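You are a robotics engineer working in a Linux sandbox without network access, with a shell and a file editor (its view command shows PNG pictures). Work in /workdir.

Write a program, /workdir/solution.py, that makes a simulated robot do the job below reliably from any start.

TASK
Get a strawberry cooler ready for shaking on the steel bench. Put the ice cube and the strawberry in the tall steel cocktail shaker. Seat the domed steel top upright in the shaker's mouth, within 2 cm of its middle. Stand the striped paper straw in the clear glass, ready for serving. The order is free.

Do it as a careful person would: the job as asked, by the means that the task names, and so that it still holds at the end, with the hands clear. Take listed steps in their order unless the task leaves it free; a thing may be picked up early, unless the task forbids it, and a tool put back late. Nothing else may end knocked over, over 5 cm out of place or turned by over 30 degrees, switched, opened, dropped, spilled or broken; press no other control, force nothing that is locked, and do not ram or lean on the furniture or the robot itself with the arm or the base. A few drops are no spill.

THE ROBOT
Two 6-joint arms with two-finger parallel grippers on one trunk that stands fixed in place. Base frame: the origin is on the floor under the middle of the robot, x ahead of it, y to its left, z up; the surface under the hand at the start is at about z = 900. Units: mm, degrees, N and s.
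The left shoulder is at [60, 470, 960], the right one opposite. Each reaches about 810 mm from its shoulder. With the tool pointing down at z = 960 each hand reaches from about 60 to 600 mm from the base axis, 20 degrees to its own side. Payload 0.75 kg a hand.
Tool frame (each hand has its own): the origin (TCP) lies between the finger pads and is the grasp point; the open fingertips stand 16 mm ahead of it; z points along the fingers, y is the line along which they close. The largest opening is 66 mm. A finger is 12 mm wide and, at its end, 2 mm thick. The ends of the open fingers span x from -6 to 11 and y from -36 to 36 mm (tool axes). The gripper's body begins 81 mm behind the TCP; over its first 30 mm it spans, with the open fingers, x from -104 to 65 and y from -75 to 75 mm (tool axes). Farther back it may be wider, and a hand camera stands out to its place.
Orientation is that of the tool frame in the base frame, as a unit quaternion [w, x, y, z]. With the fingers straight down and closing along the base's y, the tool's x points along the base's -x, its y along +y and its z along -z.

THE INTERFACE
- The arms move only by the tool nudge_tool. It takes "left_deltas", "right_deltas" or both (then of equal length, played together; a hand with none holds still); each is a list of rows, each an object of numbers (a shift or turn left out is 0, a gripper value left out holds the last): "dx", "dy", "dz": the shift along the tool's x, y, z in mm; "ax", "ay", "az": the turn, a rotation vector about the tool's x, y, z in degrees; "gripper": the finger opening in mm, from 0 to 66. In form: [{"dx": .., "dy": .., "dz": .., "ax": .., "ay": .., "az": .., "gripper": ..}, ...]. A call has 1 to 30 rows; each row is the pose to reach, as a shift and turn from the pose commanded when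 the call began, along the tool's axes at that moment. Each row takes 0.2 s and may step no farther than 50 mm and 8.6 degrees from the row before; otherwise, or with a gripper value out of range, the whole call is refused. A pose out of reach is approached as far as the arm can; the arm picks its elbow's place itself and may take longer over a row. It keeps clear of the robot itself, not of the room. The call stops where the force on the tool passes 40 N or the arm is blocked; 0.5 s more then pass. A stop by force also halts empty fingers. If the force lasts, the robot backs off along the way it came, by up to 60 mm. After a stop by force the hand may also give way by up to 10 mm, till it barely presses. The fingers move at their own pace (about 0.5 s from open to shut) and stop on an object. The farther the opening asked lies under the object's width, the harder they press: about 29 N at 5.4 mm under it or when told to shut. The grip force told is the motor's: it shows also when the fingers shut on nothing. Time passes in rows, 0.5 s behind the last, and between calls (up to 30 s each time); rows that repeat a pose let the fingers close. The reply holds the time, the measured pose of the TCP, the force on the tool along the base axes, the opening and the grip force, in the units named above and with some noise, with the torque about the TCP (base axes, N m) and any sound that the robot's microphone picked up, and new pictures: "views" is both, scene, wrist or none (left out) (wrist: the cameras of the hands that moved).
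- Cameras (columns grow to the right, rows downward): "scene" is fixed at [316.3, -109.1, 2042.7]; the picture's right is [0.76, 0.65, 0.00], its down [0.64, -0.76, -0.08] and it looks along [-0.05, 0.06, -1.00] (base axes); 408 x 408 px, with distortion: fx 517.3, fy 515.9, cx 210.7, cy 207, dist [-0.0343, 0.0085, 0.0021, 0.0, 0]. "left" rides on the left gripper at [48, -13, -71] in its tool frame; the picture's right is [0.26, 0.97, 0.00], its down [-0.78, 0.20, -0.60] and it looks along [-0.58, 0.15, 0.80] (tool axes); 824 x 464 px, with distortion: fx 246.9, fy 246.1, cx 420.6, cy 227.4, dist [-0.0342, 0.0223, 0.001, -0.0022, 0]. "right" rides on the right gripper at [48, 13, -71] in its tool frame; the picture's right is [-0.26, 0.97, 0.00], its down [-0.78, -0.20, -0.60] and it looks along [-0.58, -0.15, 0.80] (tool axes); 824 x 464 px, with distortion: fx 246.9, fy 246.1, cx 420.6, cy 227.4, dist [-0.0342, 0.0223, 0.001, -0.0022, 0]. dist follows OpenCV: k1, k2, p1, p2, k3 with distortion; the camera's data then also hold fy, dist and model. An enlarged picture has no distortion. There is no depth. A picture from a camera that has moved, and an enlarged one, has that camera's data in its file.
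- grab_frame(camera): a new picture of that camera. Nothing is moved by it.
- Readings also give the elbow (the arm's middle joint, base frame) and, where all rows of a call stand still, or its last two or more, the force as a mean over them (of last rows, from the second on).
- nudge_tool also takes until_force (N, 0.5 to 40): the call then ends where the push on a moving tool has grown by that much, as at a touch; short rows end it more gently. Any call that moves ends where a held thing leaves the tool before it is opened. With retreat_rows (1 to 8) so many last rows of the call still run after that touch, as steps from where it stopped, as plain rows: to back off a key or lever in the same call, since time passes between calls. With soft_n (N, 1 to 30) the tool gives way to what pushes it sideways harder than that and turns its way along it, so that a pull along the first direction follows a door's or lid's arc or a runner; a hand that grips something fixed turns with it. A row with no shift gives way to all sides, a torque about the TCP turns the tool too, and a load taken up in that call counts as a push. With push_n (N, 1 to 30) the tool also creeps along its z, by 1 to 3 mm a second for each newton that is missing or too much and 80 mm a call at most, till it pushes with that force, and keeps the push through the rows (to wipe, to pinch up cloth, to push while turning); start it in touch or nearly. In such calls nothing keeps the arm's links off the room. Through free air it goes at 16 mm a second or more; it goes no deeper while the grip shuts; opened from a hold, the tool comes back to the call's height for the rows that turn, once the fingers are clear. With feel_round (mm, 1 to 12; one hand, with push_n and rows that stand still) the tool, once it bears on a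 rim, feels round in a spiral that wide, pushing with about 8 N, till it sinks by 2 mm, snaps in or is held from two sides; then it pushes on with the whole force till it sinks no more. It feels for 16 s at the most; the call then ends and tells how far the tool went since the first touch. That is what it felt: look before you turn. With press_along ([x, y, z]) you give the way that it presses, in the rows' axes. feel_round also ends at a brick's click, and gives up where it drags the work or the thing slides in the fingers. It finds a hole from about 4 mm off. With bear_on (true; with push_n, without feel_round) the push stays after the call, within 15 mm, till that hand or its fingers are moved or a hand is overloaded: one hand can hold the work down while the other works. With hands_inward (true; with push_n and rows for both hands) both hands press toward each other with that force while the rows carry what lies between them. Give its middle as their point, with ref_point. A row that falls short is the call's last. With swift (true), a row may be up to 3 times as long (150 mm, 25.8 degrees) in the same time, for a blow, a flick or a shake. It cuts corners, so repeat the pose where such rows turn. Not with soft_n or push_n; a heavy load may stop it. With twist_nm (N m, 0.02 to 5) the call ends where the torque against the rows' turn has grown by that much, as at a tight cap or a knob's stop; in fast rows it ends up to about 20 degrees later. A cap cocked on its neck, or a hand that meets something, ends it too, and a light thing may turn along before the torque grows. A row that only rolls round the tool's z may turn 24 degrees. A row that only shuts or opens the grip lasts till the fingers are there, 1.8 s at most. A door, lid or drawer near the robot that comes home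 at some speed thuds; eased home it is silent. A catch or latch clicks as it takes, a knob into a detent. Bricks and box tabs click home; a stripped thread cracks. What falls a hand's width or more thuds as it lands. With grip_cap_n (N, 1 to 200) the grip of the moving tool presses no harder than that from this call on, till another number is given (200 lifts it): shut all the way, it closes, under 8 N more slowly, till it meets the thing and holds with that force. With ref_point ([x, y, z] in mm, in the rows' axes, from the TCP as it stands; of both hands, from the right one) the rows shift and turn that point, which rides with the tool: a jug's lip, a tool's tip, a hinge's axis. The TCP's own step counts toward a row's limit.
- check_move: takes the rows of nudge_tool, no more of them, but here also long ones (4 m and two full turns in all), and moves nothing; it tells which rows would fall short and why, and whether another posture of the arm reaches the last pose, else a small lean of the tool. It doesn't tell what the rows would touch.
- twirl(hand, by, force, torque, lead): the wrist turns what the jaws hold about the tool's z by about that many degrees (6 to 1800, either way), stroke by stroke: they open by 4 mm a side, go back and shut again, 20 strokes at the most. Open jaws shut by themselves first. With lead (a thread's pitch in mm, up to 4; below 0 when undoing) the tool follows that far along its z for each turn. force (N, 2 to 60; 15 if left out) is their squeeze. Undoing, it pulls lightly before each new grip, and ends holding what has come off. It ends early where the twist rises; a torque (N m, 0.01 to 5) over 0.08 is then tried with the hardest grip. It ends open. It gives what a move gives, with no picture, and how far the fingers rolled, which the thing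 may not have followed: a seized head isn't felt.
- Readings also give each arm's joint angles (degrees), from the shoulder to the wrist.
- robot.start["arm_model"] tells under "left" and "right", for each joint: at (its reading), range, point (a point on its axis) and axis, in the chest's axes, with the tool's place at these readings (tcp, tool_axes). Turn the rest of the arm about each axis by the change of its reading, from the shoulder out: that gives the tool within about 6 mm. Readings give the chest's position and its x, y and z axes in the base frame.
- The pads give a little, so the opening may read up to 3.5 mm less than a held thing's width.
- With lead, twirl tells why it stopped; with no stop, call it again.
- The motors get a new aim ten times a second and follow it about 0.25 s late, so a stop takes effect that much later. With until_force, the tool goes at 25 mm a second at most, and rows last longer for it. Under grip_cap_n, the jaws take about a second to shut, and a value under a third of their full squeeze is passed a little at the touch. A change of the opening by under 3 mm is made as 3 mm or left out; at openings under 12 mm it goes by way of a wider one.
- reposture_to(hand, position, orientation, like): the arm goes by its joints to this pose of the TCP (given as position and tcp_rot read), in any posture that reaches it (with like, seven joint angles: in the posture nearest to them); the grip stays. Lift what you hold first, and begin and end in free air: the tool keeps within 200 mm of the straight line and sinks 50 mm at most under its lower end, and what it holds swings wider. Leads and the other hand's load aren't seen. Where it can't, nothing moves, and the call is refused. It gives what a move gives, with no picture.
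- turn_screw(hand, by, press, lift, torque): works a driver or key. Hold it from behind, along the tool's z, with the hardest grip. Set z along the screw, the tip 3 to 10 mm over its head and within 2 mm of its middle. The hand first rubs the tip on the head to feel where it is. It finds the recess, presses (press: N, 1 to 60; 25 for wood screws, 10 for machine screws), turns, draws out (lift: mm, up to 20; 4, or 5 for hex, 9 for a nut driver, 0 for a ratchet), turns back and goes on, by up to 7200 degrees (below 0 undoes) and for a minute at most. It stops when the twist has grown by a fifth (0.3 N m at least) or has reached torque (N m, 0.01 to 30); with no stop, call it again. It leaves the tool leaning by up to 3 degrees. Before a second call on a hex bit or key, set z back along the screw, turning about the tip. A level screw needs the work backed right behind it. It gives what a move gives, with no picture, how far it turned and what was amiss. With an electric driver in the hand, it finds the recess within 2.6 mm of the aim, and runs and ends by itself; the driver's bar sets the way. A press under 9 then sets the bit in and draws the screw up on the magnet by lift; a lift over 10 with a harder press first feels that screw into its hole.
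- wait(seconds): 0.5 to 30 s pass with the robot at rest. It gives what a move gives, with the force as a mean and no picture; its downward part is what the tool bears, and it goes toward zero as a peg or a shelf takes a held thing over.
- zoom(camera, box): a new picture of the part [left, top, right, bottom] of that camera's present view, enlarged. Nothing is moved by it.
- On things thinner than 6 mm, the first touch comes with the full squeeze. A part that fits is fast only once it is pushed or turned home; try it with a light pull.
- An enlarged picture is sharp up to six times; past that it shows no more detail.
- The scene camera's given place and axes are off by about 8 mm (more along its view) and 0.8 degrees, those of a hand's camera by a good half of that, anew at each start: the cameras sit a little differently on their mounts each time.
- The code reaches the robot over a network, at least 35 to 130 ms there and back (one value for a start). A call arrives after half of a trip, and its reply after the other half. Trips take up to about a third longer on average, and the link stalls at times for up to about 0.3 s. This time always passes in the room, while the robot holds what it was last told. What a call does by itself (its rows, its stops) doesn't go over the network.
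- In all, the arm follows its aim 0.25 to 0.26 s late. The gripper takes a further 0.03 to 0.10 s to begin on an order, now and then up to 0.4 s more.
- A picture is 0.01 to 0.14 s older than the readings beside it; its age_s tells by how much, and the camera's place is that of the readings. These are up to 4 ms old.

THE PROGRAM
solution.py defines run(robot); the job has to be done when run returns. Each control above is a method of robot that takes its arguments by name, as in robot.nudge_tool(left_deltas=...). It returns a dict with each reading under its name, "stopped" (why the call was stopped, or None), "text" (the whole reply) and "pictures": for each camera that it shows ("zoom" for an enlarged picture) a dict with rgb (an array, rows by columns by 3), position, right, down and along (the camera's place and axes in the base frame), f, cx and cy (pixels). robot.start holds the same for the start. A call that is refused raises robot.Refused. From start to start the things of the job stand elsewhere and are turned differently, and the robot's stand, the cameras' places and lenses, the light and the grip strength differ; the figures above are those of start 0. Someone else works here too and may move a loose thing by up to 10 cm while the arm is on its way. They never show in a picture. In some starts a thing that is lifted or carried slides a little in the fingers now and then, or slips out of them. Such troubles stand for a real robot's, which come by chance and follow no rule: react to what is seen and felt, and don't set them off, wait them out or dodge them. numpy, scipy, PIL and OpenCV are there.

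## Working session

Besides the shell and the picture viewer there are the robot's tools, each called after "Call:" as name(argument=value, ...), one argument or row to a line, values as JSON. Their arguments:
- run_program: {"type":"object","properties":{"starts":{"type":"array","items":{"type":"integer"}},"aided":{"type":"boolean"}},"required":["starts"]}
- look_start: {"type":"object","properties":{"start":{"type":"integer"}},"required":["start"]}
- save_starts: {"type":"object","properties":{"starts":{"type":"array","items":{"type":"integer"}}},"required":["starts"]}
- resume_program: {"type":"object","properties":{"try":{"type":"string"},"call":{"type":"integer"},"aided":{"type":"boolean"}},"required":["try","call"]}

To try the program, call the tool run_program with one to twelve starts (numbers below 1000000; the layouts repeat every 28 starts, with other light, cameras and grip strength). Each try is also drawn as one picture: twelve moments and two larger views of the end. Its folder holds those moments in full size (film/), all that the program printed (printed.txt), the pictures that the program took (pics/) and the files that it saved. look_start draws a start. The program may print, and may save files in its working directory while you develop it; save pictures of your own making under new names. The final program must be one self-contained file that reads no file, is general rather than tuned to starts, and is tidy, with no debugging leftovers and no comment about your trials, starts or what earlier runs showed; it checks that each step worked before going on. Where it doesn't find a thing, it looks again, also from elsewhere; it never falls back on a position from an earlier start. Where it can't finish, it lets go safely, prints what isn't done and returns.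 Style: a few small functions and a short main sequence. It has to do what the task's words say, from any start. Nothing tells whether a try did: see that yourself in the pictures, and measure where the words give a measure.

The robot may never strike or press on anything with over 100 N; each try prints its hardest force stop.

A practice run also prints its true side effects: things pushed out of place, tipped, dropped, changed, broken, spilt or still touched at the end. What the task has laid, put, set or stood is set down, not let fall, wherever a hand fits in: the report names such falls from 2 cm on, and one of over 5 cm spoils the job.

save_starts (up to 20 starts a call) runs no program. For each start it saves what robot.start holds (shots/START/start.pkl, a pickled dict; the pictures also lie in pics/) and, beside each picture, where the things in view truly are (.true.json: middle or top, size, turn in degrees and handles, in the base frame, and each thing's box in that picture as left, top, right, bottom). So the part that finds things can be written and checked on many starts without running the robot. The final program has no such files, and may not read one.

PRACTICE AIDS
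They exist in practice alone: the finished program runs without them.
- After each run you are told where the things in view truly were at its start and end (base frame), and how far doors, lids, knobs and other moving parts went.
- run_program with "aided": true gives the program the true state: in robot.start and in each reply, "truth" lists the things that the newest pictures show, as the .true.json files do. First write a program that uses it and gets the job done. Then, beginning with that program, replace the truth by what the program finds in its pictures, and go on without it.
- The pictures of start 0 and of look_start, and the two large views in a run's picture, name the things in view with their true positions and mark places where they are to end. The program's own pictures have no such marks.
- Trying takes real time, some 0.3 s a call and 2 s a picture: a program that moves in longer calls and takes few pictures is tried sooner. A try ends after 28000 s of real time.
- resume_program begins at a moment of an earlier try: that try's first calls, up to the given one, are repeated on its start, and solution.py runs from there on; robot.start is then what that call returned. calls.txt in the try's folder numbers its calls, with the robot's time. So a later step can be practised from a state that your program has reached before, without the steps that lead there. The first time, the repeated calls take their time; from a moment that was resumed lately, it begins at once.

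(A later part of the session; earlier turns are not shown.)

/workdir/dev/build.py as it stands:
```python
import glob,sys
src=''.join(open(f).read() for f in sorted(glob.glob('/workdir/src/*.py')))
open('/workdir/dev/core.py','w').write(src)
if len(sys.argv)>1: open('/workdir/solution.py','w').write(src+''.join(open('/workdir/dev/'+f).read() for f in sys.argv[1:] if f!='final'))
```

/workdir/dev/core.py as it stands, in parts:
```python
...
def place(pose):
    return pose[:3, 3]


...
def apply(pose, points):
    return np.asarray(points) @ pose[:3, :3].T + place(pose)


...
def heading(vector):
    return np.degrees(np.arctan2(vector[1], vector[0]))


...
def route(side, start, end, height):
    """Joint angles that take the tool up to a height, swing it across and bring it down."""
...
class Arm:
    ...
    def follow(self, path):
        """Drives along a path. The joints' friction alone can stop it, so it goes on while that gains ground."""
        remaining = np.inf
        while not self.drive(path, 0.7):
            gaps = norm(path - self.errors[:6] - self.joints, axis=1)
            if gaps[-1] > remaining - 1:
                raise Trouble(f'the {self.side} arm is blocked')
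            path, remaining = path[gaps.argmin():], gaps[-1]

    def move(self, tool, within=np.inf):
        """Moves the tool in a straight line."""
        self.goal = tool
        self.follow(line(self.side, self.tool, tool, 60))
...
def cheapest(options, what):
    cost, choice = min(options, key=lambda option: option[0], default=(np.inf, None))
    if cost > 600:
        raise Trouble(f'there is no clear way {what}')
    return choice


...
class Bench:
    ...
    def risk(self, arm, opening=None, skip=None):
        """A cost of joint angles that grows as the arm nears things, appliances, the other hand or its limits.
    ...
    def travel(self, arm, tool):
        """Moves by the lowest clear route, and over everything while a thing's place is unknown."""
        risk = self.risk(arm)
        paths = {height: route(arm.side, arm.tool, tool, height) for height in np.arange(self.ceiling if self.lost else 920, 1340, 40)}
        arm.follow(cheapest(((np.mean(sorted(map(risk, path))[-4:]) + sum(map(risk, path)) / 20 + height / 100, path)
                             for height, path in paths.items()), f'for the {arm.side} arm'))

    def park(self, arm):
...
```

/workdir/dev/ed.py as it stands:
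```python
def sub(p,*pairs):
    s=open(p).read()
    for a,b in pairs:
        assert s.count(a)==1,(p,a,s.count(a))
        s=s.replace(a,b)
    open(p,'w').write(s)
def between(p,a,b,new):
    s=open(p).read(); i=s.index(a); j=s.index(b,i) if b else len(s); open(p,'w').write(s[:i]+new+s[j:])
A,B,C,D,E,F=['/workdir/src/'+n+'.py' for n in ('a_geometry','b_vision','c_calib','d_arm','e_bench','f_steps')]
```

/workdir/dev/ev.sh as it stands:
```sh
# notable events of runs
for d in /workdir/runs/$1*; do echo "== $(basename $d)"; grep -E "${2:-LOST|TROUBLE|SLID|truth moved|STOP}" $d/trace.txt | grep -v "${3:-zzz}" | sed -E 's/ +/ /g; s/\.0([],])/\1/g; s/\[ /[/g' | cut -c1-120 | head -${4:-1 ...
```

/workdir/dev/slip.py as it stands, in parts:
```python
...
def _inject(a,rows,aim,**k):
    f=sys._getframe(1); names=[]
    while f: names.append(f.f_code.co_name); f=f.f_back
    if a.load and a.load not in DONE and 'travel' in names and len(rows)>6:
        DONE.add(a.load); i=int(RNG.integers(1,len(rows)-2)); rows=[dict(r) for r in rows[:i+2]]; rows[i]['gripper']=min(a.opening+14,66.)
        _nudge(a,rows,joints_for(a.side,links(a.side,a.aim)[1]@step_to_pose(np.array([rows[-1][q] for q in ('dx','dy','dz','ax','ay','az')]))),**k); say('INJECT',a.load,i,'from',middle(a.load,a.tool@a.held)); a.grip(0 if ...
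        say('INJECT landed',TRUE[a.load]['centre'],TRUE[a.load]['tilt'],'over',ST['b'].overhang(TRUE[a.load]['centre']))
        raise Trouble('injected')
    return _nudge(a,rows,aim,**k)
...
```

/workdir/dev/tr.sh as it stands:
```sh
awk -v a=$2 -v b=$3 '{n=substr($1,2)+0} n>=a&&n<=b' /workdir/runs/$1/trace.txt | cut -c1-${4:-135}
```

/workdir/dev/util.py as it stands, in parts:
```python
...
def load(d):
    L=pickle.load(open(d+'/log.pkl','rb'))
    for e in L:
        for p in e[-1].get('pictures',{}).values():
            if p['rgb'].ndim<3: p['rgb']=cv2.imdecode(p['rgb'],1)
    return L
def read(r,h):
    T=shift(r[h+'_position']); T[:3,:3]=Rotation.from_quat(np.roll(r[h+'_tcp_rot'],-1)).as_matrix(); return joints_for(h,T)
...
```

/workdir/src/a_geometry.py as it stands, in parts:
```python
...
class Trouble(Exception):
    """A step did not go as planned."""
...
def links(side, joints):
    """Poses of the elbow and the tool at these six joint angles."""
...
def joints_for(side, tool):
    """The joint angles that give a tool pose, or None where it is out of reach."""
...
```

```bash
cd /workdir && cat dev/util.py | head -50; cat > dev/t42.py <<'EOF'
from util import *
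import core
for run,call in (('042_start63',75),('042_start69',83)):
    L=pickle.load(open(f'/workdir/runs/{run}/log.pkl','rb'))
    s=[s for s in L['shots'] if s['call']>call][0]
    F=inv(L['frame'])
    print(run,place(L['frame']).round(),heading(L['frame'][:,0]).round(),{n:apply(F,place(p))[:2].round() for n,p in s['things'].items()}, heading(s['things']['ice'][:,0]))
EOF
cd dev && python3 t42.py
```

```text
import sys,pickle,json,time,os,glob; sys.path.insert(0,'/workdir/dev')
os.system('python3 /workdir/dev/build.py')
import core
from core import *
np.set_printoptions(suppress=True,linewidth=200,precision=1)
NAMES={'ice cube':'ice','cocktail shaker':'shaker','hulled strawberry':'strawberry','shaker top':'top','paper straw':'straw','water glass':'glass'}
HALF={'ice':12,'shaker':71,'strawberry':16,'top':46.4,'glass':49}
def truth(lst):
    T={}
    for t in lst:
        n=NAMES.get(t['name'])
        if n=='straw': T[n]=shift(t['centre'])@turn(UP*(t['yaw']+90))@turn([0,90,0])
        elif n and 'centre' in t: T[n]=shift(t['centre']-UP*HALF[n])@turn(UP*t['yaw'])
        elif n: T.setdefault(n,shift(np.r_[t['top'][:2],900]))
    return T
def load(d):
    L=pickle.load(open(d+'/log.pkl','rb'))
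    for e in L:
        for p in e[-1].get('pictures',{}).values():
            if p['rgb'].ndim<3: p['rgb']=cv2.imdecode(p['rgb'],1)
    return L
def read(r,h):
    T=shift(r[h+'_position']); T[:3,:3]=Rotation.from_quat(np.roll(r[h+'_tcp_rot'],-1)).as_matrix(); return joints_for(h,T)
def mkshot(r,src,pic=None):
    pic=pic or r['pictures'][src]
    s=Shot(pic,src,read(r,src),r[src+'_grip_width']) if src in SIDES else Shot(pic)
    s.rgb=cv2.undistort(pic['rgb'],s.lens,np.array(pic.get('dist',np.zeros(5)),float)); return s
def crop(shot,name,seen,size=240,reach=.7,label='',pad=1.35):
    m=Match(shot,name,seen,reach); P,n=outline(shot,name,seen,int(80*m.scale)); uv=shot.project(seen,P); c=(uv.min(0)+uv.max(0))/2; k=size/max(np.ptp(uv,axis=0).max()*pad,10)
    A=np.array([[k,0,size/2-k*c[0]],[0,k,size/2-k*c[1]]]); im=cv2.warpAffine(np.ascontiguousarray(shot.rgb[...,::-1]),A,(size,size),flags=cv2.INTER_CUBIC)
    m=Match(shot,name,seen,reach); ok={tuple(p) for p in m.points}
    for p,u in zip(P,uv): cv2.circle(im,tuple(((u*k+A[:,2])*16).clip(-1e6,1e6).astype(int).tolist()),14,(0,255,0) if tuple(p) in ok else (255,0,255),-1,cv2.LINE_AA,4)
    cv2.putText(im,label+' %.2f/%.2f'%(m.found,m.visible),(2,12),0,.4,(0,255,255)); return im
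def sheet(ims,cols,out='/workdir/dev/a.png'):
    ims=list(ims)
    while len(ims)%cols: ims.append(ims[0]*0)
    cv2.imwrite(out,np.vstack([np.hstack(ims[i:i+cols]) for i in range(0,len(ims),cols)]))
CAL=pickle.load(open('/workdir/dev/cal.pkl','rb'))
def olderr(s,h,shot):
    x=CAL[s,h]; R=shot.mount[:3,:3]; return np.r_[x[:6],R.T@x[9:],R.T@x[6:9]]
def views(s,cal=True,sel=slice(None)):
    L=load(f'/workdir/runs/005_start{s}'); T=truth(L[0][1]['truth']); out=[]
    for h in SIDES:
        for r in [r for t,r in L if t=='view' and h in r['pictures']][sel]:
            sh=mkshot(r,h); sh.T=truth(r['truth']); out.append(sh.correct(olderr(s,h,sh)) if cal else sh)
            for n in sh.T: T.setdefault(n,sh.T[n])
    return out,T
class Log:
    def __init__(s,d):
        s.L=pickle.load(open((d if '/' in d else '/workdir/runs/'+d)+'/log.pkl','rb')); s.err=s.L['errors']; s.calls=s.L['calls']; s.n=len(s.L['shots'])
042_start63 [509.  -3. 900.] -4.0 {'straw': array([0., 0.]), 'strawberry': array([  -7., -144.]), 'shaker': array([ 118., -134.]), 'top': array([ 113., -261.]), 'glass': array([35., 99.]), 'ice': array([ 170., -177.])} -3.9206236066899556Traceback (most recent call last):
  File "/workdir/dev/t42.py", line 5, in <module>
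    s=[s for s in L['shots'] if s['call']>call][0]
      ~~~~~~~~~~~~~~~~~~~~~~~~~~~~~~~~~~~~~~~~~^^^
IndexError: list index out of range
```

```bash
cd /workdir && cat > /tmp/e.py <<'EOF'
import sys; sys.path.insert(0,'/workdir/dev')
from ed import *
sub(D,('''            path, remaining = path[gaps.argmin():], gaps[-1]
''','''            path, remaining = path[gaps.argmin():], gaps[-1]
        if norm(place(self.tool) - place(links(self.side, path[-1])[1])) > 35:
            self.aim = self.joints
            raise Trouble(f'the {self.side} arm fell short')
'''))
sub(E,('''        risk = self.risk(arm)
        paths = {height: route(arm.side, arm.tool, tool, height) for height in np.arange(self.ceiling if self.lost else 920, 1340, 40)}
        arm.follow(cheapest(((np.mean(sorted(map(risk, path))[-4:]) + sum(map(risk, path)) / 20 + height / 100, path)
                             for height, path in paths.items()), f'for the {arm.side} arm'))
''','''        risk, options = self.risk(arm), []
        for height in np.arange(self.ceiling if self.lost else 920, 1340, 40):
            path = route(arm.side, arm.tool, tool, height)
            risks, unavoidable = sorted(map(risk, path)), risk(joints_for(arm.side, arm.tool))
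            options.append((np.mean(risks[-4:]) + sum(risks) / 20 - unavoidable + height / 100, path))
        arm.follow(cheapest(options, f'for the {arm.side} arm'))
'''))
EOF
python3 /tmp/e.py; sh dev/tr.sh 037_start6 230 245; sh dev/tr.sh 041_start8 126 140; sh dev/tr.sh 042_start59 360 368;  sh dev/tr.sh 042_start67 531 540
```

```text
[230 604s] move right [ 497. -326.  991.] h40 l45 off [ 0.9  0.6 -0.8] [-12.1, -3.7, -1.1]
[231 604s] confirm top [93] score 0.64 vis 0.60 err [-1.   0.5  0.1]
[232 606s] move right [ 505. -319.  980.] h40 l45 off [ 0.1 -0.1  0.7] [-12.6, -3.6, 0.0]
[233 606s] confirm top [94] score 0.65 vis 0.57 err [-1.6  0.3  0.2]
[234 607s] grip right 0 -> 45.10 21.20
[235 609s] move right [ 506. -319.  993.] h40 l45 off [ 0.6  1.1 -6.1] [5.9, -0.1, -6.7]
[236 610s] move right [ 506. -319. 1021.] h40 l45 off [-0.7  0.6 -3.4] [1.1, 0.6, -10.5]
[236 610s] plan onto the shaker 0.23
[237 613s] STOP stopped in row 8 (right hand): the held thing left the tool; the commanded pose is now the measured one
[237 613s] TROUBLE the right arm stopped in row 8 (right hand): the held thing left the tool; the commanded pose is now the measured on
[238 614s]   SLID top [  74.9  -45.5 -174. ] in tool [102.9 -84.3 142.2] tilt 0 grip 20.00 0.00
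[238 614s] grip right 20.00 -> 20.00 0.00
[239 616s] move right [ 475. -342. 1197.] h40 l45 off [-3.  -1.1  5.1] [6.9, 1.6, 0.0]
[240 618s] grip right 66 -> 66.00 0.00
[241 622s] travel right [ 331. -198. 1190.] h-10 l0 off [-1.1  1.8  2. ] cost 71.61
[242 622s] find top [95] score 0.29 vis 1.00 err [-11.   -5.3   0.5]
[243 626s] travel right [ 203. -176. 1120.] h60 l55 off [ 0.6  1.1 -9.2] cost 60.70
[244 626s] find top [95, 96] score 0.27 vis 1.65 err [-18.1 456.7   0.6]
[245 632s] travel right [ 378. -334. 1120.] h100 l55 off [ 0.7 -3.6  6.4] cost 11.38
[128 278s] move right [ 459. -367.  980.] h38 l45 off [-0.6 -0.1 -1. ] [-11.6, -0.3, -2.1]
[129 278s] confirm top [44] score 0.66 vis 0.51 err [-1.  -0.4 -0. ]
[130 279s]   truth moved top [465.0, -365.0, 946.0] [465.0, -363.0, 948.0] 0
[130 279s] grip right 0 -> 45.40 33.60
[131 281s]   SLID top [ -0.5   2.9 -10.5] in tool [6.3 2.5 8.5] tilt 0 grip 45.40 33.10
[131 281s] move right [ 459. -366.  992.] h39 l45 off [-1.3 -0.3 -1.5] [0.7, 0.9, -9.1]
[132 283s] STOP stopped in row 5 (right hand): the held thing left the tool; the commanded pose is now the measured one
[132 283s] TROUBLE the right arm stopped in row 5 (right hand): the held thing left the tool; the commanded pose is now the measured on
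[134 287s] grip right 20.00 -> 20.00 0.10
[135 289s] move right [ 425. -393. 1063.] h39 l45 off [ 0.9 -0.4  0.2] [1.8, 2.1, -9.1]
[136 290s] grip right 66 -> 65.90 0.00
[137 295s] travel right [ 356. -225. 1190.] h-10 l0 off [ 0.4  2.  -0.3] cost 70.03
[139 299s] travel right [ 256. -161. 1120.] h60 l55 off [ 0.8  1.  -2.7] cost 60.14
[140 299s] find top [45, 46] score 0.60 vis 1.31 err [ 0.1 -0.   0.7] tilt 0 0
[361 853s]   SLID top [  1.    1.7 -10. ] in tool [5.3 1.7 8.6] tilt 0 grip 45.40 32.60
[361 853s] move right [ 401. -284.  992.] h10 l40 off [-2.4 -2.5 -1.6] [1.6, 1.5, -8.5]
[363 856s] STOP stopped in row 4 (right hand): the held thing left the tool; the commanded pose is now the measured one
[363 856s] TROUBLE the right arm stopped in row 4 (right hand): the held thing left the tool; the commanded pose is now the measured on
[365 860s] grip right 20.00 -> 19.90 0.00
[366 861s] move right [ 362. -291. 1065.] h9 l40 off [ 0.6 -1.5 -9.2] [2.9, 1.2, -8.8]
[367 863s] grip right 66 -> 65.70 0.00
[368 866s] travel right [ 320. -191. 1190.] h-10 l0 off [ 1.6  2.1 -3.1] cost 55.48
[532 1180s] move right [ 443. -224. 1020.] h55 l75 off [-0.8  1.1 -3.3] [1.3, 0.7, -11.0]
[533 1181s] plan onto the shaker 26.23
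[533 1181s] plan for the right arm 107.29
[534 1184s]   truth moved strawberry [454.0, -165.0, 916.0] [471.0, -99.0, 916.0] 0
[534 1184s] STOP stopped in row 6 (right hand): the held thing left the tool; the commanded pose is now the measured one
[534 1184s] TROUBLE the right arm stopped in row 6 (right hand): the held thing left the tool; the commanded pose is now the measured o
[536 1187s] grip right 20.00 -> 20.10 0.10
[537 1189s] move right [ 410. -270. 1126.] h56 l75 off [ -7.9  -1.8 -26.6] [13.0, 4.4, 0.5]
[538 1190s] grip right 66 -> 65.70 0.10
[540 1199s] travel right [ 327. -196. 1190.] h-10 l0 off [-0.6  2.   2.8] cost 66.18
```

```bash
cd /workdir && sed -i "s/i=int(RNG.integers(1,len(rows)-2))/i=int(RNG.integers(2,min(len(rows)-2,8 if a.load in('ice','strawberry') else 99)))/" dev/slip.py && python3 dev/build.py slip.py && python3 -c "import ast;ast.parse(open('solution.py').read())"
```

```text
(no output)
```

Call:
run_program(
  starts=[57,59,61,66,67,70],
  aided=true,
)

```text
start 57: the program ran to its end; ended at 964 s after 518 calls; force stops 0; side effects: shaker lid was dropped, not set down; straw was dropped, not set down; picture: runs/043_start57/film.png
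truly, at the start (base frame, mm): ice cube middle [345.0, -280.0, 912.0], turned -95.0 degrees; cocktail shaker middle [435.0, -88.0, 971.0], turned -103.0 degrees; hulled strawberry middle [305.0, -108.0, 916.0], turned 111.0 degrees; shaker top middle [447.0, -336.0, 946.0], turned -135.0 degrees; paper straw middle [319.0, -4.0, 904.0], turned -93.0 degrees; water glass top [422.0, 91.0, 912.0], turned 149.0 degrees; probe thermometer middle [452.0, 385.0, 909.0], turned -93.0 degrees; mini oven door middle [579.0, -343.0, 1044.0], turned to -0.0 degrees (shut 0.0, open 88.0); microwave door middle [561.0, 296.0, 1051.0], turned to 0.0 degrees (shut 0.0, open 100.0); mini oven temperature dial middle [554.0, -562.0, 1093.0], turned to 0.0 degrees (shut 0.0, open 270.0); soup bowl middle [417.0, 788.0, 926.0], turned -92.0 degrees; microwave time dial middle [524.0, 53.0, 1057.0], turned to 0.0 degrees (shut 0.0, open 330.0); mini oven timer dial middle [554.0, -562.0, 994.0], turned to 0.0 degrees (shut 0.0, open 270.0)
truly, at the end (base frame, mm): ice cube middle [434.0, -88.0, 916.0], turned -109.0 degrees; cocktail shaker middle [435.0, -88.0, 971.0], turned -103.0 degrees; hulled strawberry middle [439.0, -99.0, 940.0], turned -153.0 degrees; shaker top middle [502.0, -428.0, 934.0], turned -152.0 degrees; paper straw middle [422.0, 5.0, 904.0], turned -107.0 degrees; water glass top [422.0, 91.0, 912.0], turned 149.0 degrees; probe thermometer middle [452.0, 385.0, 909.0], turned -93.0 degrees; microwave door middle [561.0, 296.0, 1051.0], turned to 0.0 degrees (shut 0.0, open 100.0); mini oven temperature dial middle [554.0, -562.0, 1093.0], turned to 0.0 degrees (shut 0.0, open 270.0); mini oven door middle [579.0, -343.0, 1044.0], turned to -0.0 degrees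 (shut 0.0, open 88.0); mini oven timer dial middle [554.0, -562.0, 994.0], turned to 0.0 degrees (shut 0.0, open 270.0); water glass middle [422.0, 91.0, 949.0], turned 149.0 degrees
truly, parts that move: mini oven door turns from 0 (shut) to 88 (open) degrees: -0 at the start, -0 to -0 on the way, -0 at the end; microwave door turns from 0 (shut) to 100 (open) degrees: 0 at the start, 0 to 0 on the way, 0 at the end; mini oven temperature dial turns from 0 (shut) to 270 (open) degrees: 0 at the start, 0 to 0 on the way, 0 at the end; microwave time dial turns from 0 (shut) to 330 (open) degrees: 0 at the start, 0 to 0 on the way, 0 at the end; mini oven timer dial turns from 0 (shut) to 270 (open) degrees: 0 at the start, 0 to 0 on the way, 0 at the end; microwave stop button slides from 0 (shut) to 2 (open) mm: -0 at the start, -0 to -0 on the way, -0 at the end; microwave start button slides from 0 (shut) to 2 (open) mm: -0 at the start, -0 to -0 on the way, -0 at the end
trouble: injected
trouble: injected
trouble: injected
trouble: there is no clear way to the top
trouble: there is no clear way to the top
trouble: there is no clear way to the top
not done: seat the top
trouble: injected
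trouble: the fingers found no hold on the straw
trouble: the straw is not firmly in the fingers
trouble: the fingers found no hold on the straw
not done: stand the straw in the glass

start 59: the program ran to its end; ended at 2146 s after 503 calls; force stops 0; side effects: none; picture: runs/043_start59/film.png
truly, at the start (base frame, mm): ice cube middle [313.0, -134.0, 912.0], turned 75.0 degrees; cocktail shaker middle [428.0, -79.0, 971.0], turned -20.0 degrees; hulled strawberry middle [325.0, -76.0, 916.0], turned -155.0 degrees; shaker top middle [378.0, -226.0, 946.0], turned 39.0 degrees; paper straw middle [333.0, 35.0, 904.0], turned -88.0 degrees; water glass top [436.0, 111.0, 912.0], turned -107.0 degrees; probe thermometer middle [435.0, 433.0, 909.0], turned -88.0 degrees; microwave door middle [551.0, 353.0, 1051.0], turned to 0.0 degrees (shut 0.0, open 100.0); mini oven temperature dial middle [612.0, -503.0, 1093.0], turned to 0.0 degrees (shut 0.0, open 270.0); mini oven timer dial middle [612.0, -503.0, 994.0], turned to 0.0 degrees (shut 0.0, open 270.0); mini oven door middle [619.0, -283.0, 1044.0], turned to -0.0 degrees (shut 0.0, open 88.0); soup bowl middle [367.0, 831.0, 926.0], turned -87.0 degrees; microwave time dial middle [533.0, 107.0, 1057.0], turned to 0.0 degrees (shut 0.0, open 330.0); water glass middle [436.0, 111.0, 949.0], turned -107.0 degrees
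truly, at the end (base frame, mm): ice cube middle [199.0, 75.0, 58.0], turned 88.0 degrees; cocktail shaker middle [429.0, -78.0, 971.0], turned -20.0 degrees; shaker top middle [420.0, -102.0, 1088.0], turned 64.0 degrees; paper straw middle [422.0, 137.0, 998.0], turned 48.0 degrees; water glass top [436.0, 111.0, 912.0], turned -107.0 degrees; probe thermometer middle [435.0, 433.0, 909.0], turned -88.0 degrees; microwave door middle [551.0, 353.0, 1051.0], turned to 0.0 degrees (shut 0.0, open 100.0); mini oven temperature dial middle [612.0, -503.0, 1093.0], turned to 0.0 degrees (shut 0.0, open 270.0); mini oven door middle [619.0, -283.0, 1044.0], turned to -0.0 degrees (shut 0.0, open 88.0); mini oven timer dial middle [612.0, -503.0, 994.0], turned to 0.0 degrees (shut 0.0, open 270.0); water glass middle [436.0, 111.0, 949.0], turned -107.0 degrees; microwave time dial middle [533.0, 107.0, 1057.0], turned to 0.0 degrees (shut 0.0, open 330.0)
truly, parts that move: microwave door turns from 0 (shut) to 100 (open) degrees: 0 at the start, 0 to 0 on the way, 0 at the end; mini oven temperature dial turns from 0 (shut) to 270 (open) degrees: 0 at the start, 0 to 0 on the way, 0 at the end; mini oven timer dial turns from 0 (shut) to 270 (open) degrees: 0 at the start, 0 to 0 on the way, 0 at the end; mini oven door turns from 0 (shut) to 88 (open) degrees: -0 at the start, -0 to -0 on the way, -0 at the end; microwave time dial turns from 0 (shut) to 330 (open) degrees: 0 at the start, 0 to 0 on the way, 0 at the end; microwave start button slides from 0 (shut) to 2 (open) mm: -0 at the start, -0 to -0 on the way, -0 at the end; microwave stop button slides from 0 (shut) to 2 (open) mm: -0 at the start, -0 to -0 on the way, -0 at the end; microwave turntable turns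 from 0 (shut) to 90 (open) degrees: 0 at the start, 0 to 0 on the way, 0 at the end
trouble: injected
trouble: the ice was not seen in the shaker
trouble: the ice was not seen in the shaker
trouble: the ice was not seen in the shaker
not done: put the ice cube in the shaker
trouble: injected
trouble: injected
trouble: the top was not found
trouble: the top was not found
trouble: the top was not found
not done: seat the top
trouble: injected

start 61: the program ran to its end; ended at 2616 s after 845 calls; force stops 0; side effects: ice cube on the floor; strawberry on the floor; shaker lid is still touched; shaker lid was dropped, not set down; straw was dropped, not set down; picture: runs/043_start61/film.png
truly, at the start (base frame, mm): ice cube middle [264.0, -289.0, 912.0], turned 61.0 degrees; cocktail shaker middle [437.0, -84.0, 971.0], turned -86.0 degrees; hulled strawberry middle [304.0, -79.0, 916.0], turned 142.0 degrees; shaker top middle [316.0, -198.0, 946.0], turned 6.0 degrees; paper straw middle [321.0, 10.0, 904.0], turned -92.0 degrees; water glass top [385.0, 127.0, 912.0], turned 51.0 degrees; probe thermometer middle [447.0, 401.0, 909.0], turned -92.0 degrees; mini oven temperature dial middle [567.0, -544.0, 1093.0], turned to 0.0 degrees (shut 0.0, open 270.0); microwave door middle [558.0, 314.0, 1051.0], turned to 0.0 degrees (shut 0.0, open 100.0); mini oven timer dial middle [567.0, -544.0, 994.0], turned to 0.0 degrees (shut 0.0, open 270.0); mini oven door middle [588.0, -324.0, 1044.0], turned to -0.0 degrees (shut 0.0, open 88.0); water glass middle [385.0, 127.0, 949.0], turned 51.0 degrees; soup bowl middle [404.0, 803.0, 926.0], turned -91.0 degrees
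truly, at the end (base frame, mm): cocktail shaker middle [437.0, -84.0, 971.0], turned -86.0 degrees; shaker top middle [80.0, -221.0, 866.0], turned -66.0 degrees; paper straw middle [400.0, 11.0, 904.0], turned -116.0 degrees; water glass top [385.0, 127.0, 912.0], turned 51.0 degrees; probe thermometer middle [447.0, 401.0, 909.0], turned -92.0 degrees; microwave door middle [558.0, 314.0, 1051.0], turned to 0.0 degrees (shut 0.0, open 100.0); mini oven door middle [588.0, -324.0, 1044.0], turned to -0.0 degrees (shut 0.0, open 88.0); water glass middle [385.0, 127.0, 949.0], turned 51.0 degrees; microwave time dial middle [525.0, 70.0, 1057.0], turned to 0.0 degrees (shut 0.0, open 330.0)
truly, parts that move: mini oven temperature dial turns from 0 (shut) to 270 (open) degrees: 0 at the start, 0 to 0 on the way, 0 at the end; microwave door turns from 0 (shut) to 100 (open) degrees: 0 at the start, 0 to 0 on the way, 0 at the end; mini oven timer dial turns from 0 (shut) to 270 (open) degrees: 0 at the start, 0 to 0 on the way, 0 at the end; mini oven door turns from 0 (shut) to 88 (open) degrees: -0 at the start, -0 to -0 on the way, -0 at the end; microwave time dial turns from 0 (shut) to 330 (open) degrees: 0 at the start, 0 to 0 on the way, 0 at the end; microwave start button slides from 0 (shut) to 2 (open) mm: -0 at the start, -0 to -0 on the way, -0 at the end; microwave stop button slides from 0 (shut) to 2 (open) mm: -0 at the start, -0 to -0 on the way, -0 at the end; microwave turntable turns from 0 (shut) to 90 (open) degrees: 0 at the start, 0 to 0 on the way, 0 at the end
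trouble: injected
trouble: the ice was not seen in the shaker
trouble: the ice was not seen in the shaker
trouble: the ice was not seen in the shaker
not done: put the ice cube in the shaker
trouble: injected
trouble: the strawberry was not seen in the shaker
trouble: the strawberry was not seen in the shaker
trouble: the strawberry was not seen in the shaker
not done: put the strawberry in the shaker
trouble: injected
trouble: there is no clear way to the top
trouble: there is no clear way to the top
trouble: there is no clear way to the top
not done: seat the top
trouble: injected
trouble: the fingers found no hold on the straw
trouble: the fingers found no hold on the straw
trouble: the fingers found no hold on the straw
not done: stand the straw in the glass

start 66: the program ran to its end; ended at 2188 s after 542 calls; force stops 0; side effects: ice cube on the floor; shaker lid is still touched; shaker lid was dropped, not set down; picture: runs/043_start66/film.png
truly, at the start (base frame, mm): ice cube middle [327.0, -143.0, 912.0], turned 128.0 degrees; cocktail shaker middle [433.0, -130.0, 971.0], turned 95.0 degrees; hulled strawberry middle [287.0, -62.0, 916.0], turned -65.0 degrees; shaker top middle [331.0, -285.0, 946.0], turned -168.0 degrees; paper straw middle [312.0, 51.0, 904.0], turned -89.0 degrees; water glass top [358.0, 193.0, 912.0], turned -74.0 degrees; probe thermometer middle [416.0, 449.0, 909.0], turned -89.0 degrees; microwave door middle [531.0, 368.0, 1051.0], turned to 0.0 degrees (shut 0.0, open 100.0); mini oven temperature dial middle [587.0, -489.0, 1093.0], turned to 0.0 degrees (shut 0.0, open 270.0); mini oven timer dial middle [587.0, -489.0, 994.0], turned to 0.0 degrees (shut 0.0, open 270.0); water glass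 middle [358.0, 193.0, 949.0], turned -74.0 degrees; mini oven door middle [596.0, -268.0, 1044.0], turned to -0.0 degrees (shut 0.0, open 88.0); microwave time dial middle [512.0, 123.0, 1057.0], turned to 0.0 degrees (shut 0.0, open 330.0); microwave stop button middle [520.0, 145.0, 950.0], slid to -0.0 (shut 0.0, open 2.0); soup bowl middle [351.0, 847.0, 926.0], turned -87.0 degrees
truly, at the end (base frame, mm): cocktail shaker middle [433.0, -130.0, 971.0], turned 95.0 degrees; shaker top middle [111.0, -174.0, 866.0], turned 30.0 degrees; paper straw middle [385.0, 178.0, 1000.0], turned 81.0 degrees; water glass top [358.0, 193.0, 912.0], turned -74.0 degrees; probe thermometer middle [416.0, 449.0, 909.0], turned -89.0 degrees; microwave door middle [531.0, 368.0, 1051.0], turned to 0.0 degrees (shut 0.0, open 100.0); water glass middle [358.0, 193.0, 949.0], turned -74.0 degrees; mini oven temperature dial middle [587.0, -489.0, 1093.0], turned to 0.0 degrees (shut 0.0, open 270.0); mini oven door middle [596.0, -268.0, 1044.0], turned to -0.0 degrees (shut 0.0, open 88.0); mini oven timer dial middle [587.0, -489.0, 994.0], turned to 0.0 degrees (shut 0.0, open 270.0); microwave time dial middle [512.0, 123.0, 1057.0], turned to 0.0 degrees (shut 0.0, open 330.0); microwave stop button middle [520.0, 145.0, 950.0], slid to -0.0 (shut 0.0, open 2.0)
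truly, parts that move: microwave door turns from 0 (shut) to 100 (open) degrees: 0 at the start, 0 to 0 on the way, 0 at the end; mini oven temperature dial turns from 0 (shut) to 270 (open) degrees: 0 at the start, 0 to 0 on the way, 0 at the end; mini oven timer dial turns from 0 (shut) to 270 (open) degrees: 0 at the start, 0 to 0 on the way, 0 at the end; mini oven door turns from 0 (shut) to 88 (open) degrees: -0 at the start, -0 to -0 on the way, -0 at the end; microwave time dial turns from 0 (shut) to 330 (open) degrees: 0 at the start, 0 to 0 on the way, 0 at the end; microwave stop button slides from 0 (shut) to 2 (open) mm: -0 at the start, -0 to -0 on the way, -0 at the end; microwave start button slides from 0 (shut) to 2 (open) mm: -0 at the start, -0 to -0 on the way, -0 at the end; microwave turntable turns from 0 (shut) to 90 (open) degrees: 0 at the start, 0 to 0 on the way, 0 at the end
trouble: injected
trouble: the ice was not seen in the shaker
trouble: the ice was not seen in the shaker
trouble: the ice was not seen in the shaker
not done: put the ice cube in the shaker
trouble: injected
trouble: injected
trouble: the top was not found
trouble: the top was not found
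trouble: the top was not found
not done: seat the top
trouble: the left arm stopped in row 3 (left hand): the held thing left the tool; the commanded pose is now the measured one
trouble: injected

start 67: the program ran to its end; ended at 1724 s after 405 calls; force stops 0; side effects: shaker lid was dropped, not set down; picture: runs/043_start67/film.png
truly, at the start (base frame, mm): ice cube middle [404.0, 15.0, 912.0], turned 17.0 degrees; cocktail shaker middle [505.0, 1.0, 971.0], turned -5.0 degrees; hulled strawberry middle [453.0, -103.0, 916.0], turned -151.0 degrees; shaker top middle [405.0, -211.0, 946.0], turned 130.0 degrees; paper straw middle [349.0, 60.0, 904.0], turned -84.0 degrees; water glass top [371.0, 129.0, 912.0], turned 89.0 degrees; probe thermometer middle [419.0, 465.0, 909.0], turned -84.0 degrees; microwave door middle [541.0, 394.0, 1051.0], turned to 0.0 degrees (shut 0.0, open 100.0); mini oven temperature dial middle [670.0, -455.0, 1093.0], turned to 0.0 degrees (shut 0.0, open 270.0); mini oven timer dial middle [670.0, -455.0, 994.0], turned to 0.0 degrees (shut 0.0, open 270.0); water glass middle [371.0, 129.0, 949.0], turned 89.0 degrees; microwave time dial middle [542.0, 148.0, 1057.0], turned to 0.0 degrees (shut 0.0, open 330.0); microwave stop button middle [549.0, 171.0, 950.0], slid to -0.0 (shut 0.0, open 2.0); mini oven door middle [660.0, -234.0, 1044.0], turned to -0.0 degrees (shut 0.0, open 88.0)
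truly, at the end (base frame, mm): cocktail shaker middle [556.0, -25.0, 971.0], turned -9.0 degrees; hulled strawberry middle [551.0, -41.0, 932.0], turned 133.0 degrees; paper straw middle [347.0, 146.0, 1000.0], turned 41.0 degrees; water glass top [371.0, 129.0, 912.0], turned 89.0 degrees; probe thermometer middle [419.0, 465.0, 909.0], turned -84.0 degrees; microwave door middle [541.0, 394.0, 1051.0], turned to 0.0 degrees (shut 0.0, open 100.0); water glass middle [371.0, 129.0, 949.0], turned 89.0 degrees; microwave time dial middle [542.0, 148.0, 1057.0], turned to 0.0 degrees (shut 0.0, open 330.0); mini oven temperature dial middle [670.0, -455.0, 1093.0], turned to 0.0 degrees (shut 0.0, open 270.0); microwave stop button middle [549.0, 171.0, 950.0], slid to -0.0 (shut 0.0, open 2.0)
truly, parts that move: microwave door turns from 0 (shut) to 100 (open) degrees: 0 at the start, 0 to 0 on the way, 0 at the end; mini oven temperature dial turns from 0 (shut) to 270 (open) degrees: 0 at the start, 0 to 0 on the way, 0 at the end; mini oven timer dial turns from 0 (shut) to 270 (open) degrees: 0 at the start, 0 to 0 on the way, 0 at the end; microwave time dial turns from 0 (shut) to 330 (open) degrees: 0 at the start, 0 to 0 on the way, 0 at the end; microwave stop button slides from 0 (shut) to 2 (open) mm: -0 at the start, -0 to -0 on the way, -0 at the end; mini oven door turns from 0 (shut) to 88 (open) degrees: -0 at the start, -0 to -0 on the way, -0 at the end; microwave start button slides from 0 (shut) to 2 (open) mm: -0 at the start, -0 to -0 on the way, -0 at the end; microwave turntable turns from 0 (shut) to 90 (open) degrees: 0 at the start, 0 to 0 on the way, 0 at the end
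trouble: injected
trouble: injected
trouble: injected
trouble: the top was not found
trouble: the top was not found
trouble: the top was not found
not done: seat the top
trouble: injected

start 70: the program ran to its end; ended at 1473 s after 475 calls; force stops 0; side effects: strawberry on the floor; picture: runs/043_start70/film.png
truly, at the start (base frame, mm): ice cube middle [389.0, -231.0, 912.0], turned -56.0 degrees; cocktail shaker middle [418.0, -54.0, 971.0], turned -119.0 degrees; hulled strawberry middle [311.0, -54.0, 916.0], turned -57.0 degrees; shaker top middle [476.0, -331.0, 946.0], turned -56.0 degrees; paper straw middle [334.0, 53.0, 904.0], turned -89.0 degrees; water glass top [388.0, 115.0, 912.0], turned 5.0 degrees; probe thermometer middle [444.0, 449.0, 909.0], turned -89.0 degrees; microwave door middle [558.0, 366.0, 1051.0], turned to 0.0 degrees (shut 0.0, open 100.0); mini oven temperature dial middle [602.0, -491.0, 1093.0], turned to 0.0 degrees (shut 0.0, open 270.0); mini oven timer dial middle [602.0, -491.0, 994.0], turned to 0.0 degrees (shut 0.0, open 270.0); mini oven door middle [614.0, -270.0, 1044.0], turned to -0.0 degrees (shut 0.0, open 88.0); water glass middle [388.0, 115.0, 949.0], turned 5.0 degrees; microwave time dial middle [535.0, 122.0, 1057.0], turned to 0.0 degrees (shut 0.0, open 330.0)
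truly, at the end (base frame, mm): ice cube middle [534.0, 6.0, 912.0], turned -67.0 degrees; cocktail shaker middle [421.0, -55.0, 971.0], turned -120.0 degrees; shaker top middle [420.0, -54.0, 1079.0], turned -40.0 degrees; paper straw middle [365.0, 135.0, 999.0], turned 43.0 degrees; water glass top [388.0, 115.0, 912.0], turned 5.0 degrees; probe thermometer middle [444.0, 449.0, 909.0], turned -89.0 degrees; microwave door middle [558.0, 366.0, 1051.0], turned to 0.0 degrees (shut 0.0, open 100.0); mini oven temperature dial middle [602.0, -491.0, 1093.0], turned to 0.0 degrees (shut 0.0, open 270.0); water glass middle [388.0, 115.0, 949.0], turned 5.0 degrees; mini oven timer dial middle [602.0, -491.0, 994.0], turned to 0.0 degrees (shut 0.0, open 270.0); mini oven door middle [614.0, -270.0, 1044.0], turned to -0.0 degrees (shut 0.0, open 88.0); microwave time dial middle [535.0, 122.0, 1057.0], turned to 0.0 degrees (shut 0.0, open 330.0); microwave stop button middle [544.0, 144.0, 950.0], slid to -0.0 (shut 0.0, open 2.0)
truly, parts that move: microwave door turns from 0 (shut) to 100 (open) degrees: 0 at the start, 0 to 0 on the way, 0 at the end; mini oven temperature dial turns from 0 (shut) to 270 (open) degrees: 0 at the start, 0 to 0 on the way, 0 at the end; mini oven timer dial turns from 0 (shut) to 270 (open) degrees: 0 at the start, 0 to 0 on the way, 0 at the end; mini oven door turns from 0 (shut) to 88 (open) degrees: -0 at the start, -0 to -0 on the way, -0 at the end; microwave time dial turns from 0 (shut) to 330 (open) degrees: 0 at the start, 0 to 0 on the way, 0 at the end; microwave start button slides from 0 (shut) to 2 (open) mm: -0 at the start, -0 to -0 on the way, -0 at the end; microwave stop button slides from 0 (shut) to 2 (open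) mm: -0 at the start, -0 to -0 on the way, -0 at the end; microwave turntable turns from 0 (shut) to 90 (open) degrees: 0 at the start, 0 to 0 on the way, 0 at the end
trouble: injected
trouble: there is no clear way to the ice
trouble: there is no clear way to the ice
trouble: there is no clear way to the ice
not done: put the ice cube in the shaker
trouble: injected
trouble: the strawberry was not seen in the shaker
trouble: the strawberry was not seen in the shaker
trouble: the strawberry was not seen in the shaker
not done: put the strawberry in the shaker
trouble: injected
trouble: injected
```

```bash
cd /workdir && sh dev/ev.sh 043 "INJECT|STOP" zzz 16
```

```text
== 043_start57
[55 154s] INJECT ice 7 from [403.6 -156.5 1086.7]
[58 160s] INJECT landed [287, -363, 912] 90 over -57.02
[123 282s] INJECT strawberry 3 from [306.5 -107.4 1039.6]
[126 290s] INJECT landed [302, -116, 916] 0 over -60.92
[185 392s] INJECT top 7 from [445.8 -283.2 1128.5]
[188 400s] INJECT landed [502, -428, 934] 104 over -274.72
[229 532s] INJECT straw 14 from [393.2 -19.8 1120.1]
[232 538s] INJECT landed [422, 5, 904] 90 over -175.37
== 043_start59
[55 155s] INJECT ice 5 from [352.2 -112.4 1084. ]
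[58 162s] INJECT landed [199, 75, 58] 90 over 57.81
[236 748s] INJECT strawberry 3 from [317.8 -75. 1043.1]
[239 756s] INJECT landed [323, -73, 916] 0 over -61.15
[296 852s] INJECT top 12 from [420.8 -80.9 1122.8]
[299 860s] INJECT landed [420, -102, 1088] 0 over -157.12
[432 1996s] INJECT straw 14 from [292.5 23.6 1045.1]
[435 2001s] INJECT landed [295, 24, 904] 90 over -36.42
== 043_start61
[54 151s] INJECT ice 6 from [325.1 -221.5 1087.3]
[57 158s] INJECT landed [234, -10, 12] 90 over 16.03
[234 741s] INJECT strawberry 5 from [350.1 -84.2 1087.4]
[237 748s] INJECT landed [792, 175, 16] 0 over -537.10
[415 1583s] INJECT top 11 from [428.3 -82.4 1127.5]
[418 1591s] INJECT landed [80, -221, 866] 104 over 164.63
[524 2157s] INJECT straw 14 from [379.5 2.5 1123.5]
[527 2162s] INJECT landed [400, 11, 904] 90 over -149.39
== 043_start66
[56 155s] INJECT ice 7 from [379.8 -138.5 1133.6]
[59 161s] INJECT landed [-266, -304, 12] 90 over 508.71
[233 743s] INJECT strawberry 2 from [279.5 -62.1 1015.4]
[236 750s] INJECT landed [294, -35, 916] 0 over -55.98
[311 874s] INJECT top 7 from [393.1 -167.8 1129.3]
[314 882s] INJECT landed [111, -174, 866] 104 over 129.46
[444 2017s] STOP stopped in row 3 (left hand): the held thing left the tool; the commanded pose is now the measured one
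[471 2054s] INJECT straw 11 from [351.5 26.4 1077.4]
[474 2060s] INJECT landed [351, 32, 904] 90 over -114.17
== 043_start67
[54 155s] INJECT ice 6 from [429.7 -0.3 1062.2]
[57 162s] INJECT landed [331, -26, 912] 180 over -36.94
[128 305s] INJECT strawberry 3 from [458.9 -99.3 1032.6]
[131 312s] INJECT landed [502, -89, 912] 108 over -199.49
[195 439s] INJECT top 3 from [405.4 -208.9 1061.8]
[198 447s] INJECT landed [83, -174, 92] 0 over 226.53
[338 1591s] INJECT straw 7 from [377.5 52.7 1024.8]
[341 1596s] INJECT landed [363, 54, 904] 90 over -78.00
== 043_start70
[54 150s] INJECT ice 7 from [401.8 -104.1 1118.2]
[57 156s] INJECT landed [534, 6, 912] 90 over -270.07
[115 312s] INJECT strawberry 7 from [386.4 -84.5 1134.5]
[118 319s] INJECT landed [109, 282, 16] 0 over 150.03
[292 1083s] INJECT top 8 from [474.6 -229.7 1126.8]
[295 1091s] INJECT landed [448, -364, 946] 0 over -177.61
[392 1320s] INJECT straw 4 from [329.6 53.4 1025.6]
[395 1326s] INJECT landed [333, 51, 904] 90 over -69.89
```

```bash
cd /workdir && sh dev/tr.sh 043_start57 240 290 | grep -v "find\|travel" | head -48; grep -n "TROUBLE\|plan to the straw" runs/043_start57/trace.txt runs/043_start61/trace.txt | tail -16 | cut -c1-120
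```

```text
[241 555s] plan to the straw 104.70
[244 572s] grip left 30 -> 29.60 0.00
[245 574s] move left [ 277.   47. 1045.] h-17 l15 off [ 0.7  0.2 -1.9] [3.6, -5.5, 7.8]
[246 574s] confirm straw [65] score 0.64 vis 0.71 err [-23.2   7.    0.2]
[247 575s] move left [295.  41. 973.] h-17 l15 off [1.5 0.6 1. ] [1.0, -3.9, 6.8]
[248 575s] confirm straw [66] score 0.57 vis 1.00 err [-23.    7.    0.1]
[249 577s] move left [305.  38. 934.] h-17 l15 off [ 1.1 -0.5  1.2] [1.0, -4.2, 5.6]
[250 577s] confirm straw [67] score 0.59 vis 1.00 err [-22.8   7.   -0.1]
[252 580s] move left [309.  37. 919.] h-17 l15 off [ 0.8  0.3 -1. ] [-7.3, 16.9, -1.3]
[253 580s] confirm straw [68] score 0.60 vis 1.00 err [-23.    6.9  -0.2]
[254 582s] grip left 18.20 -> 16.70 0.10
[255 583s] grip left 10.50 -> 9.20 0.10
[256 585s] grip left 19.18 -> 19.40 0.00
[259 589s] grip left 12.00 -> 12.20 0.20
[260 590s] grip left 18.65 -> 18.40 0.10
[262 593s] grip left 11.40 -> 12.20 0.00
[263 594s] grip left 18.13 -> 18.40 0.10
[264 596s] grip left 11.40 -> 12.20 0.10
[265 597s] grip left 17.60 -> 17.30 0.00
[266 598s] grip left 10.50 -> 10.20 0.00
[267 600s] grip left 18.08 -> 17.70 0.00
[269 602s] grip left 11.40 -> 11.20 0.00
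[270 604s] grip left 7.55 -> 6.50 0.10
[271 605s] grip left 18.05 -> 18.40 0.10
[272 606s] grip left 11.40 -> 11.60 0.00
[273 608s] grip left 17.83 -> 17.30 0.10
[276 612s] grip left 10.50 -> 10.50 0.10
[277 613s] grip left 18.15 -> 18.40 0.10
[280 617s] grip left 11.40 -> 11.60 0.00
[281 618s] grip left 7.95 -> 6.80 0.10
[282 620s] grip left 17.93 -> 17.70 0.00
[285 624s] grip left 11.00 -> 10.90 0.00
[286 625s] grip left 7.25 -> 7.50 0.00
[287 626s] grip left 18.05 -> 18.40 0.00
[289 629s] grip left 11.40 -> 11.60 0.00
[290 630s] grip left 7.95 -> 7.10 0.00
runs/043_start61/trace.txt:237:[279 940s] TROUBLE the strawberry was not seen in the shaker
runs/043_start61/trace.txt:274:[318 1137s] TROUBLE the strawberry was not seen in the shaker
runs/043_start61/trace.txt:311:[357 1343s] TROUBLE the strawberry was not seen in the shaker
runs/043_start61/trace.txt:366:[418 1591s] TROUBLE injected
runs/043_start61/trace.txt:384:[436 1717s] TROUBLE there is no clear way to the top
runs/043_start61/trace.txt:386:[436 1717s] TROUBLE there is no clear way to the top
runs/043_start61/trace.txt:388:[436 1717s] TROUBLE there is no clear way to the top
runs/043_start61/trace.txt:389:[436 1717s] plan to the straw 9.28
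runs/043_start61/trace.txt:429:[477 2072s] plan to the straw 9.28
runs/043_start61/trace.txt:465:[527 2162s] TROUBLE injected
runs/043_start61/trace.txt:475:[538 2192s] plan to the straw 104.27
runs/043_start61/trace.txt:568:[640 2342s] TROUBLE the fingers found no hold on the straw
runs/043_start61/trace.txt:569:[640 2342s] plan to the straw 104.26
runs/043_start61/trace.txt:663:[739 2475s] TROUBLE the fingers found no hold on the straw
runs/043_start61/trace.txt:664:[739 2475s] plan to the straw 104.27
runs/043_start61/trace.txt:759:[844 2611s] TROUBLE the fingers found no hold on the straw
```

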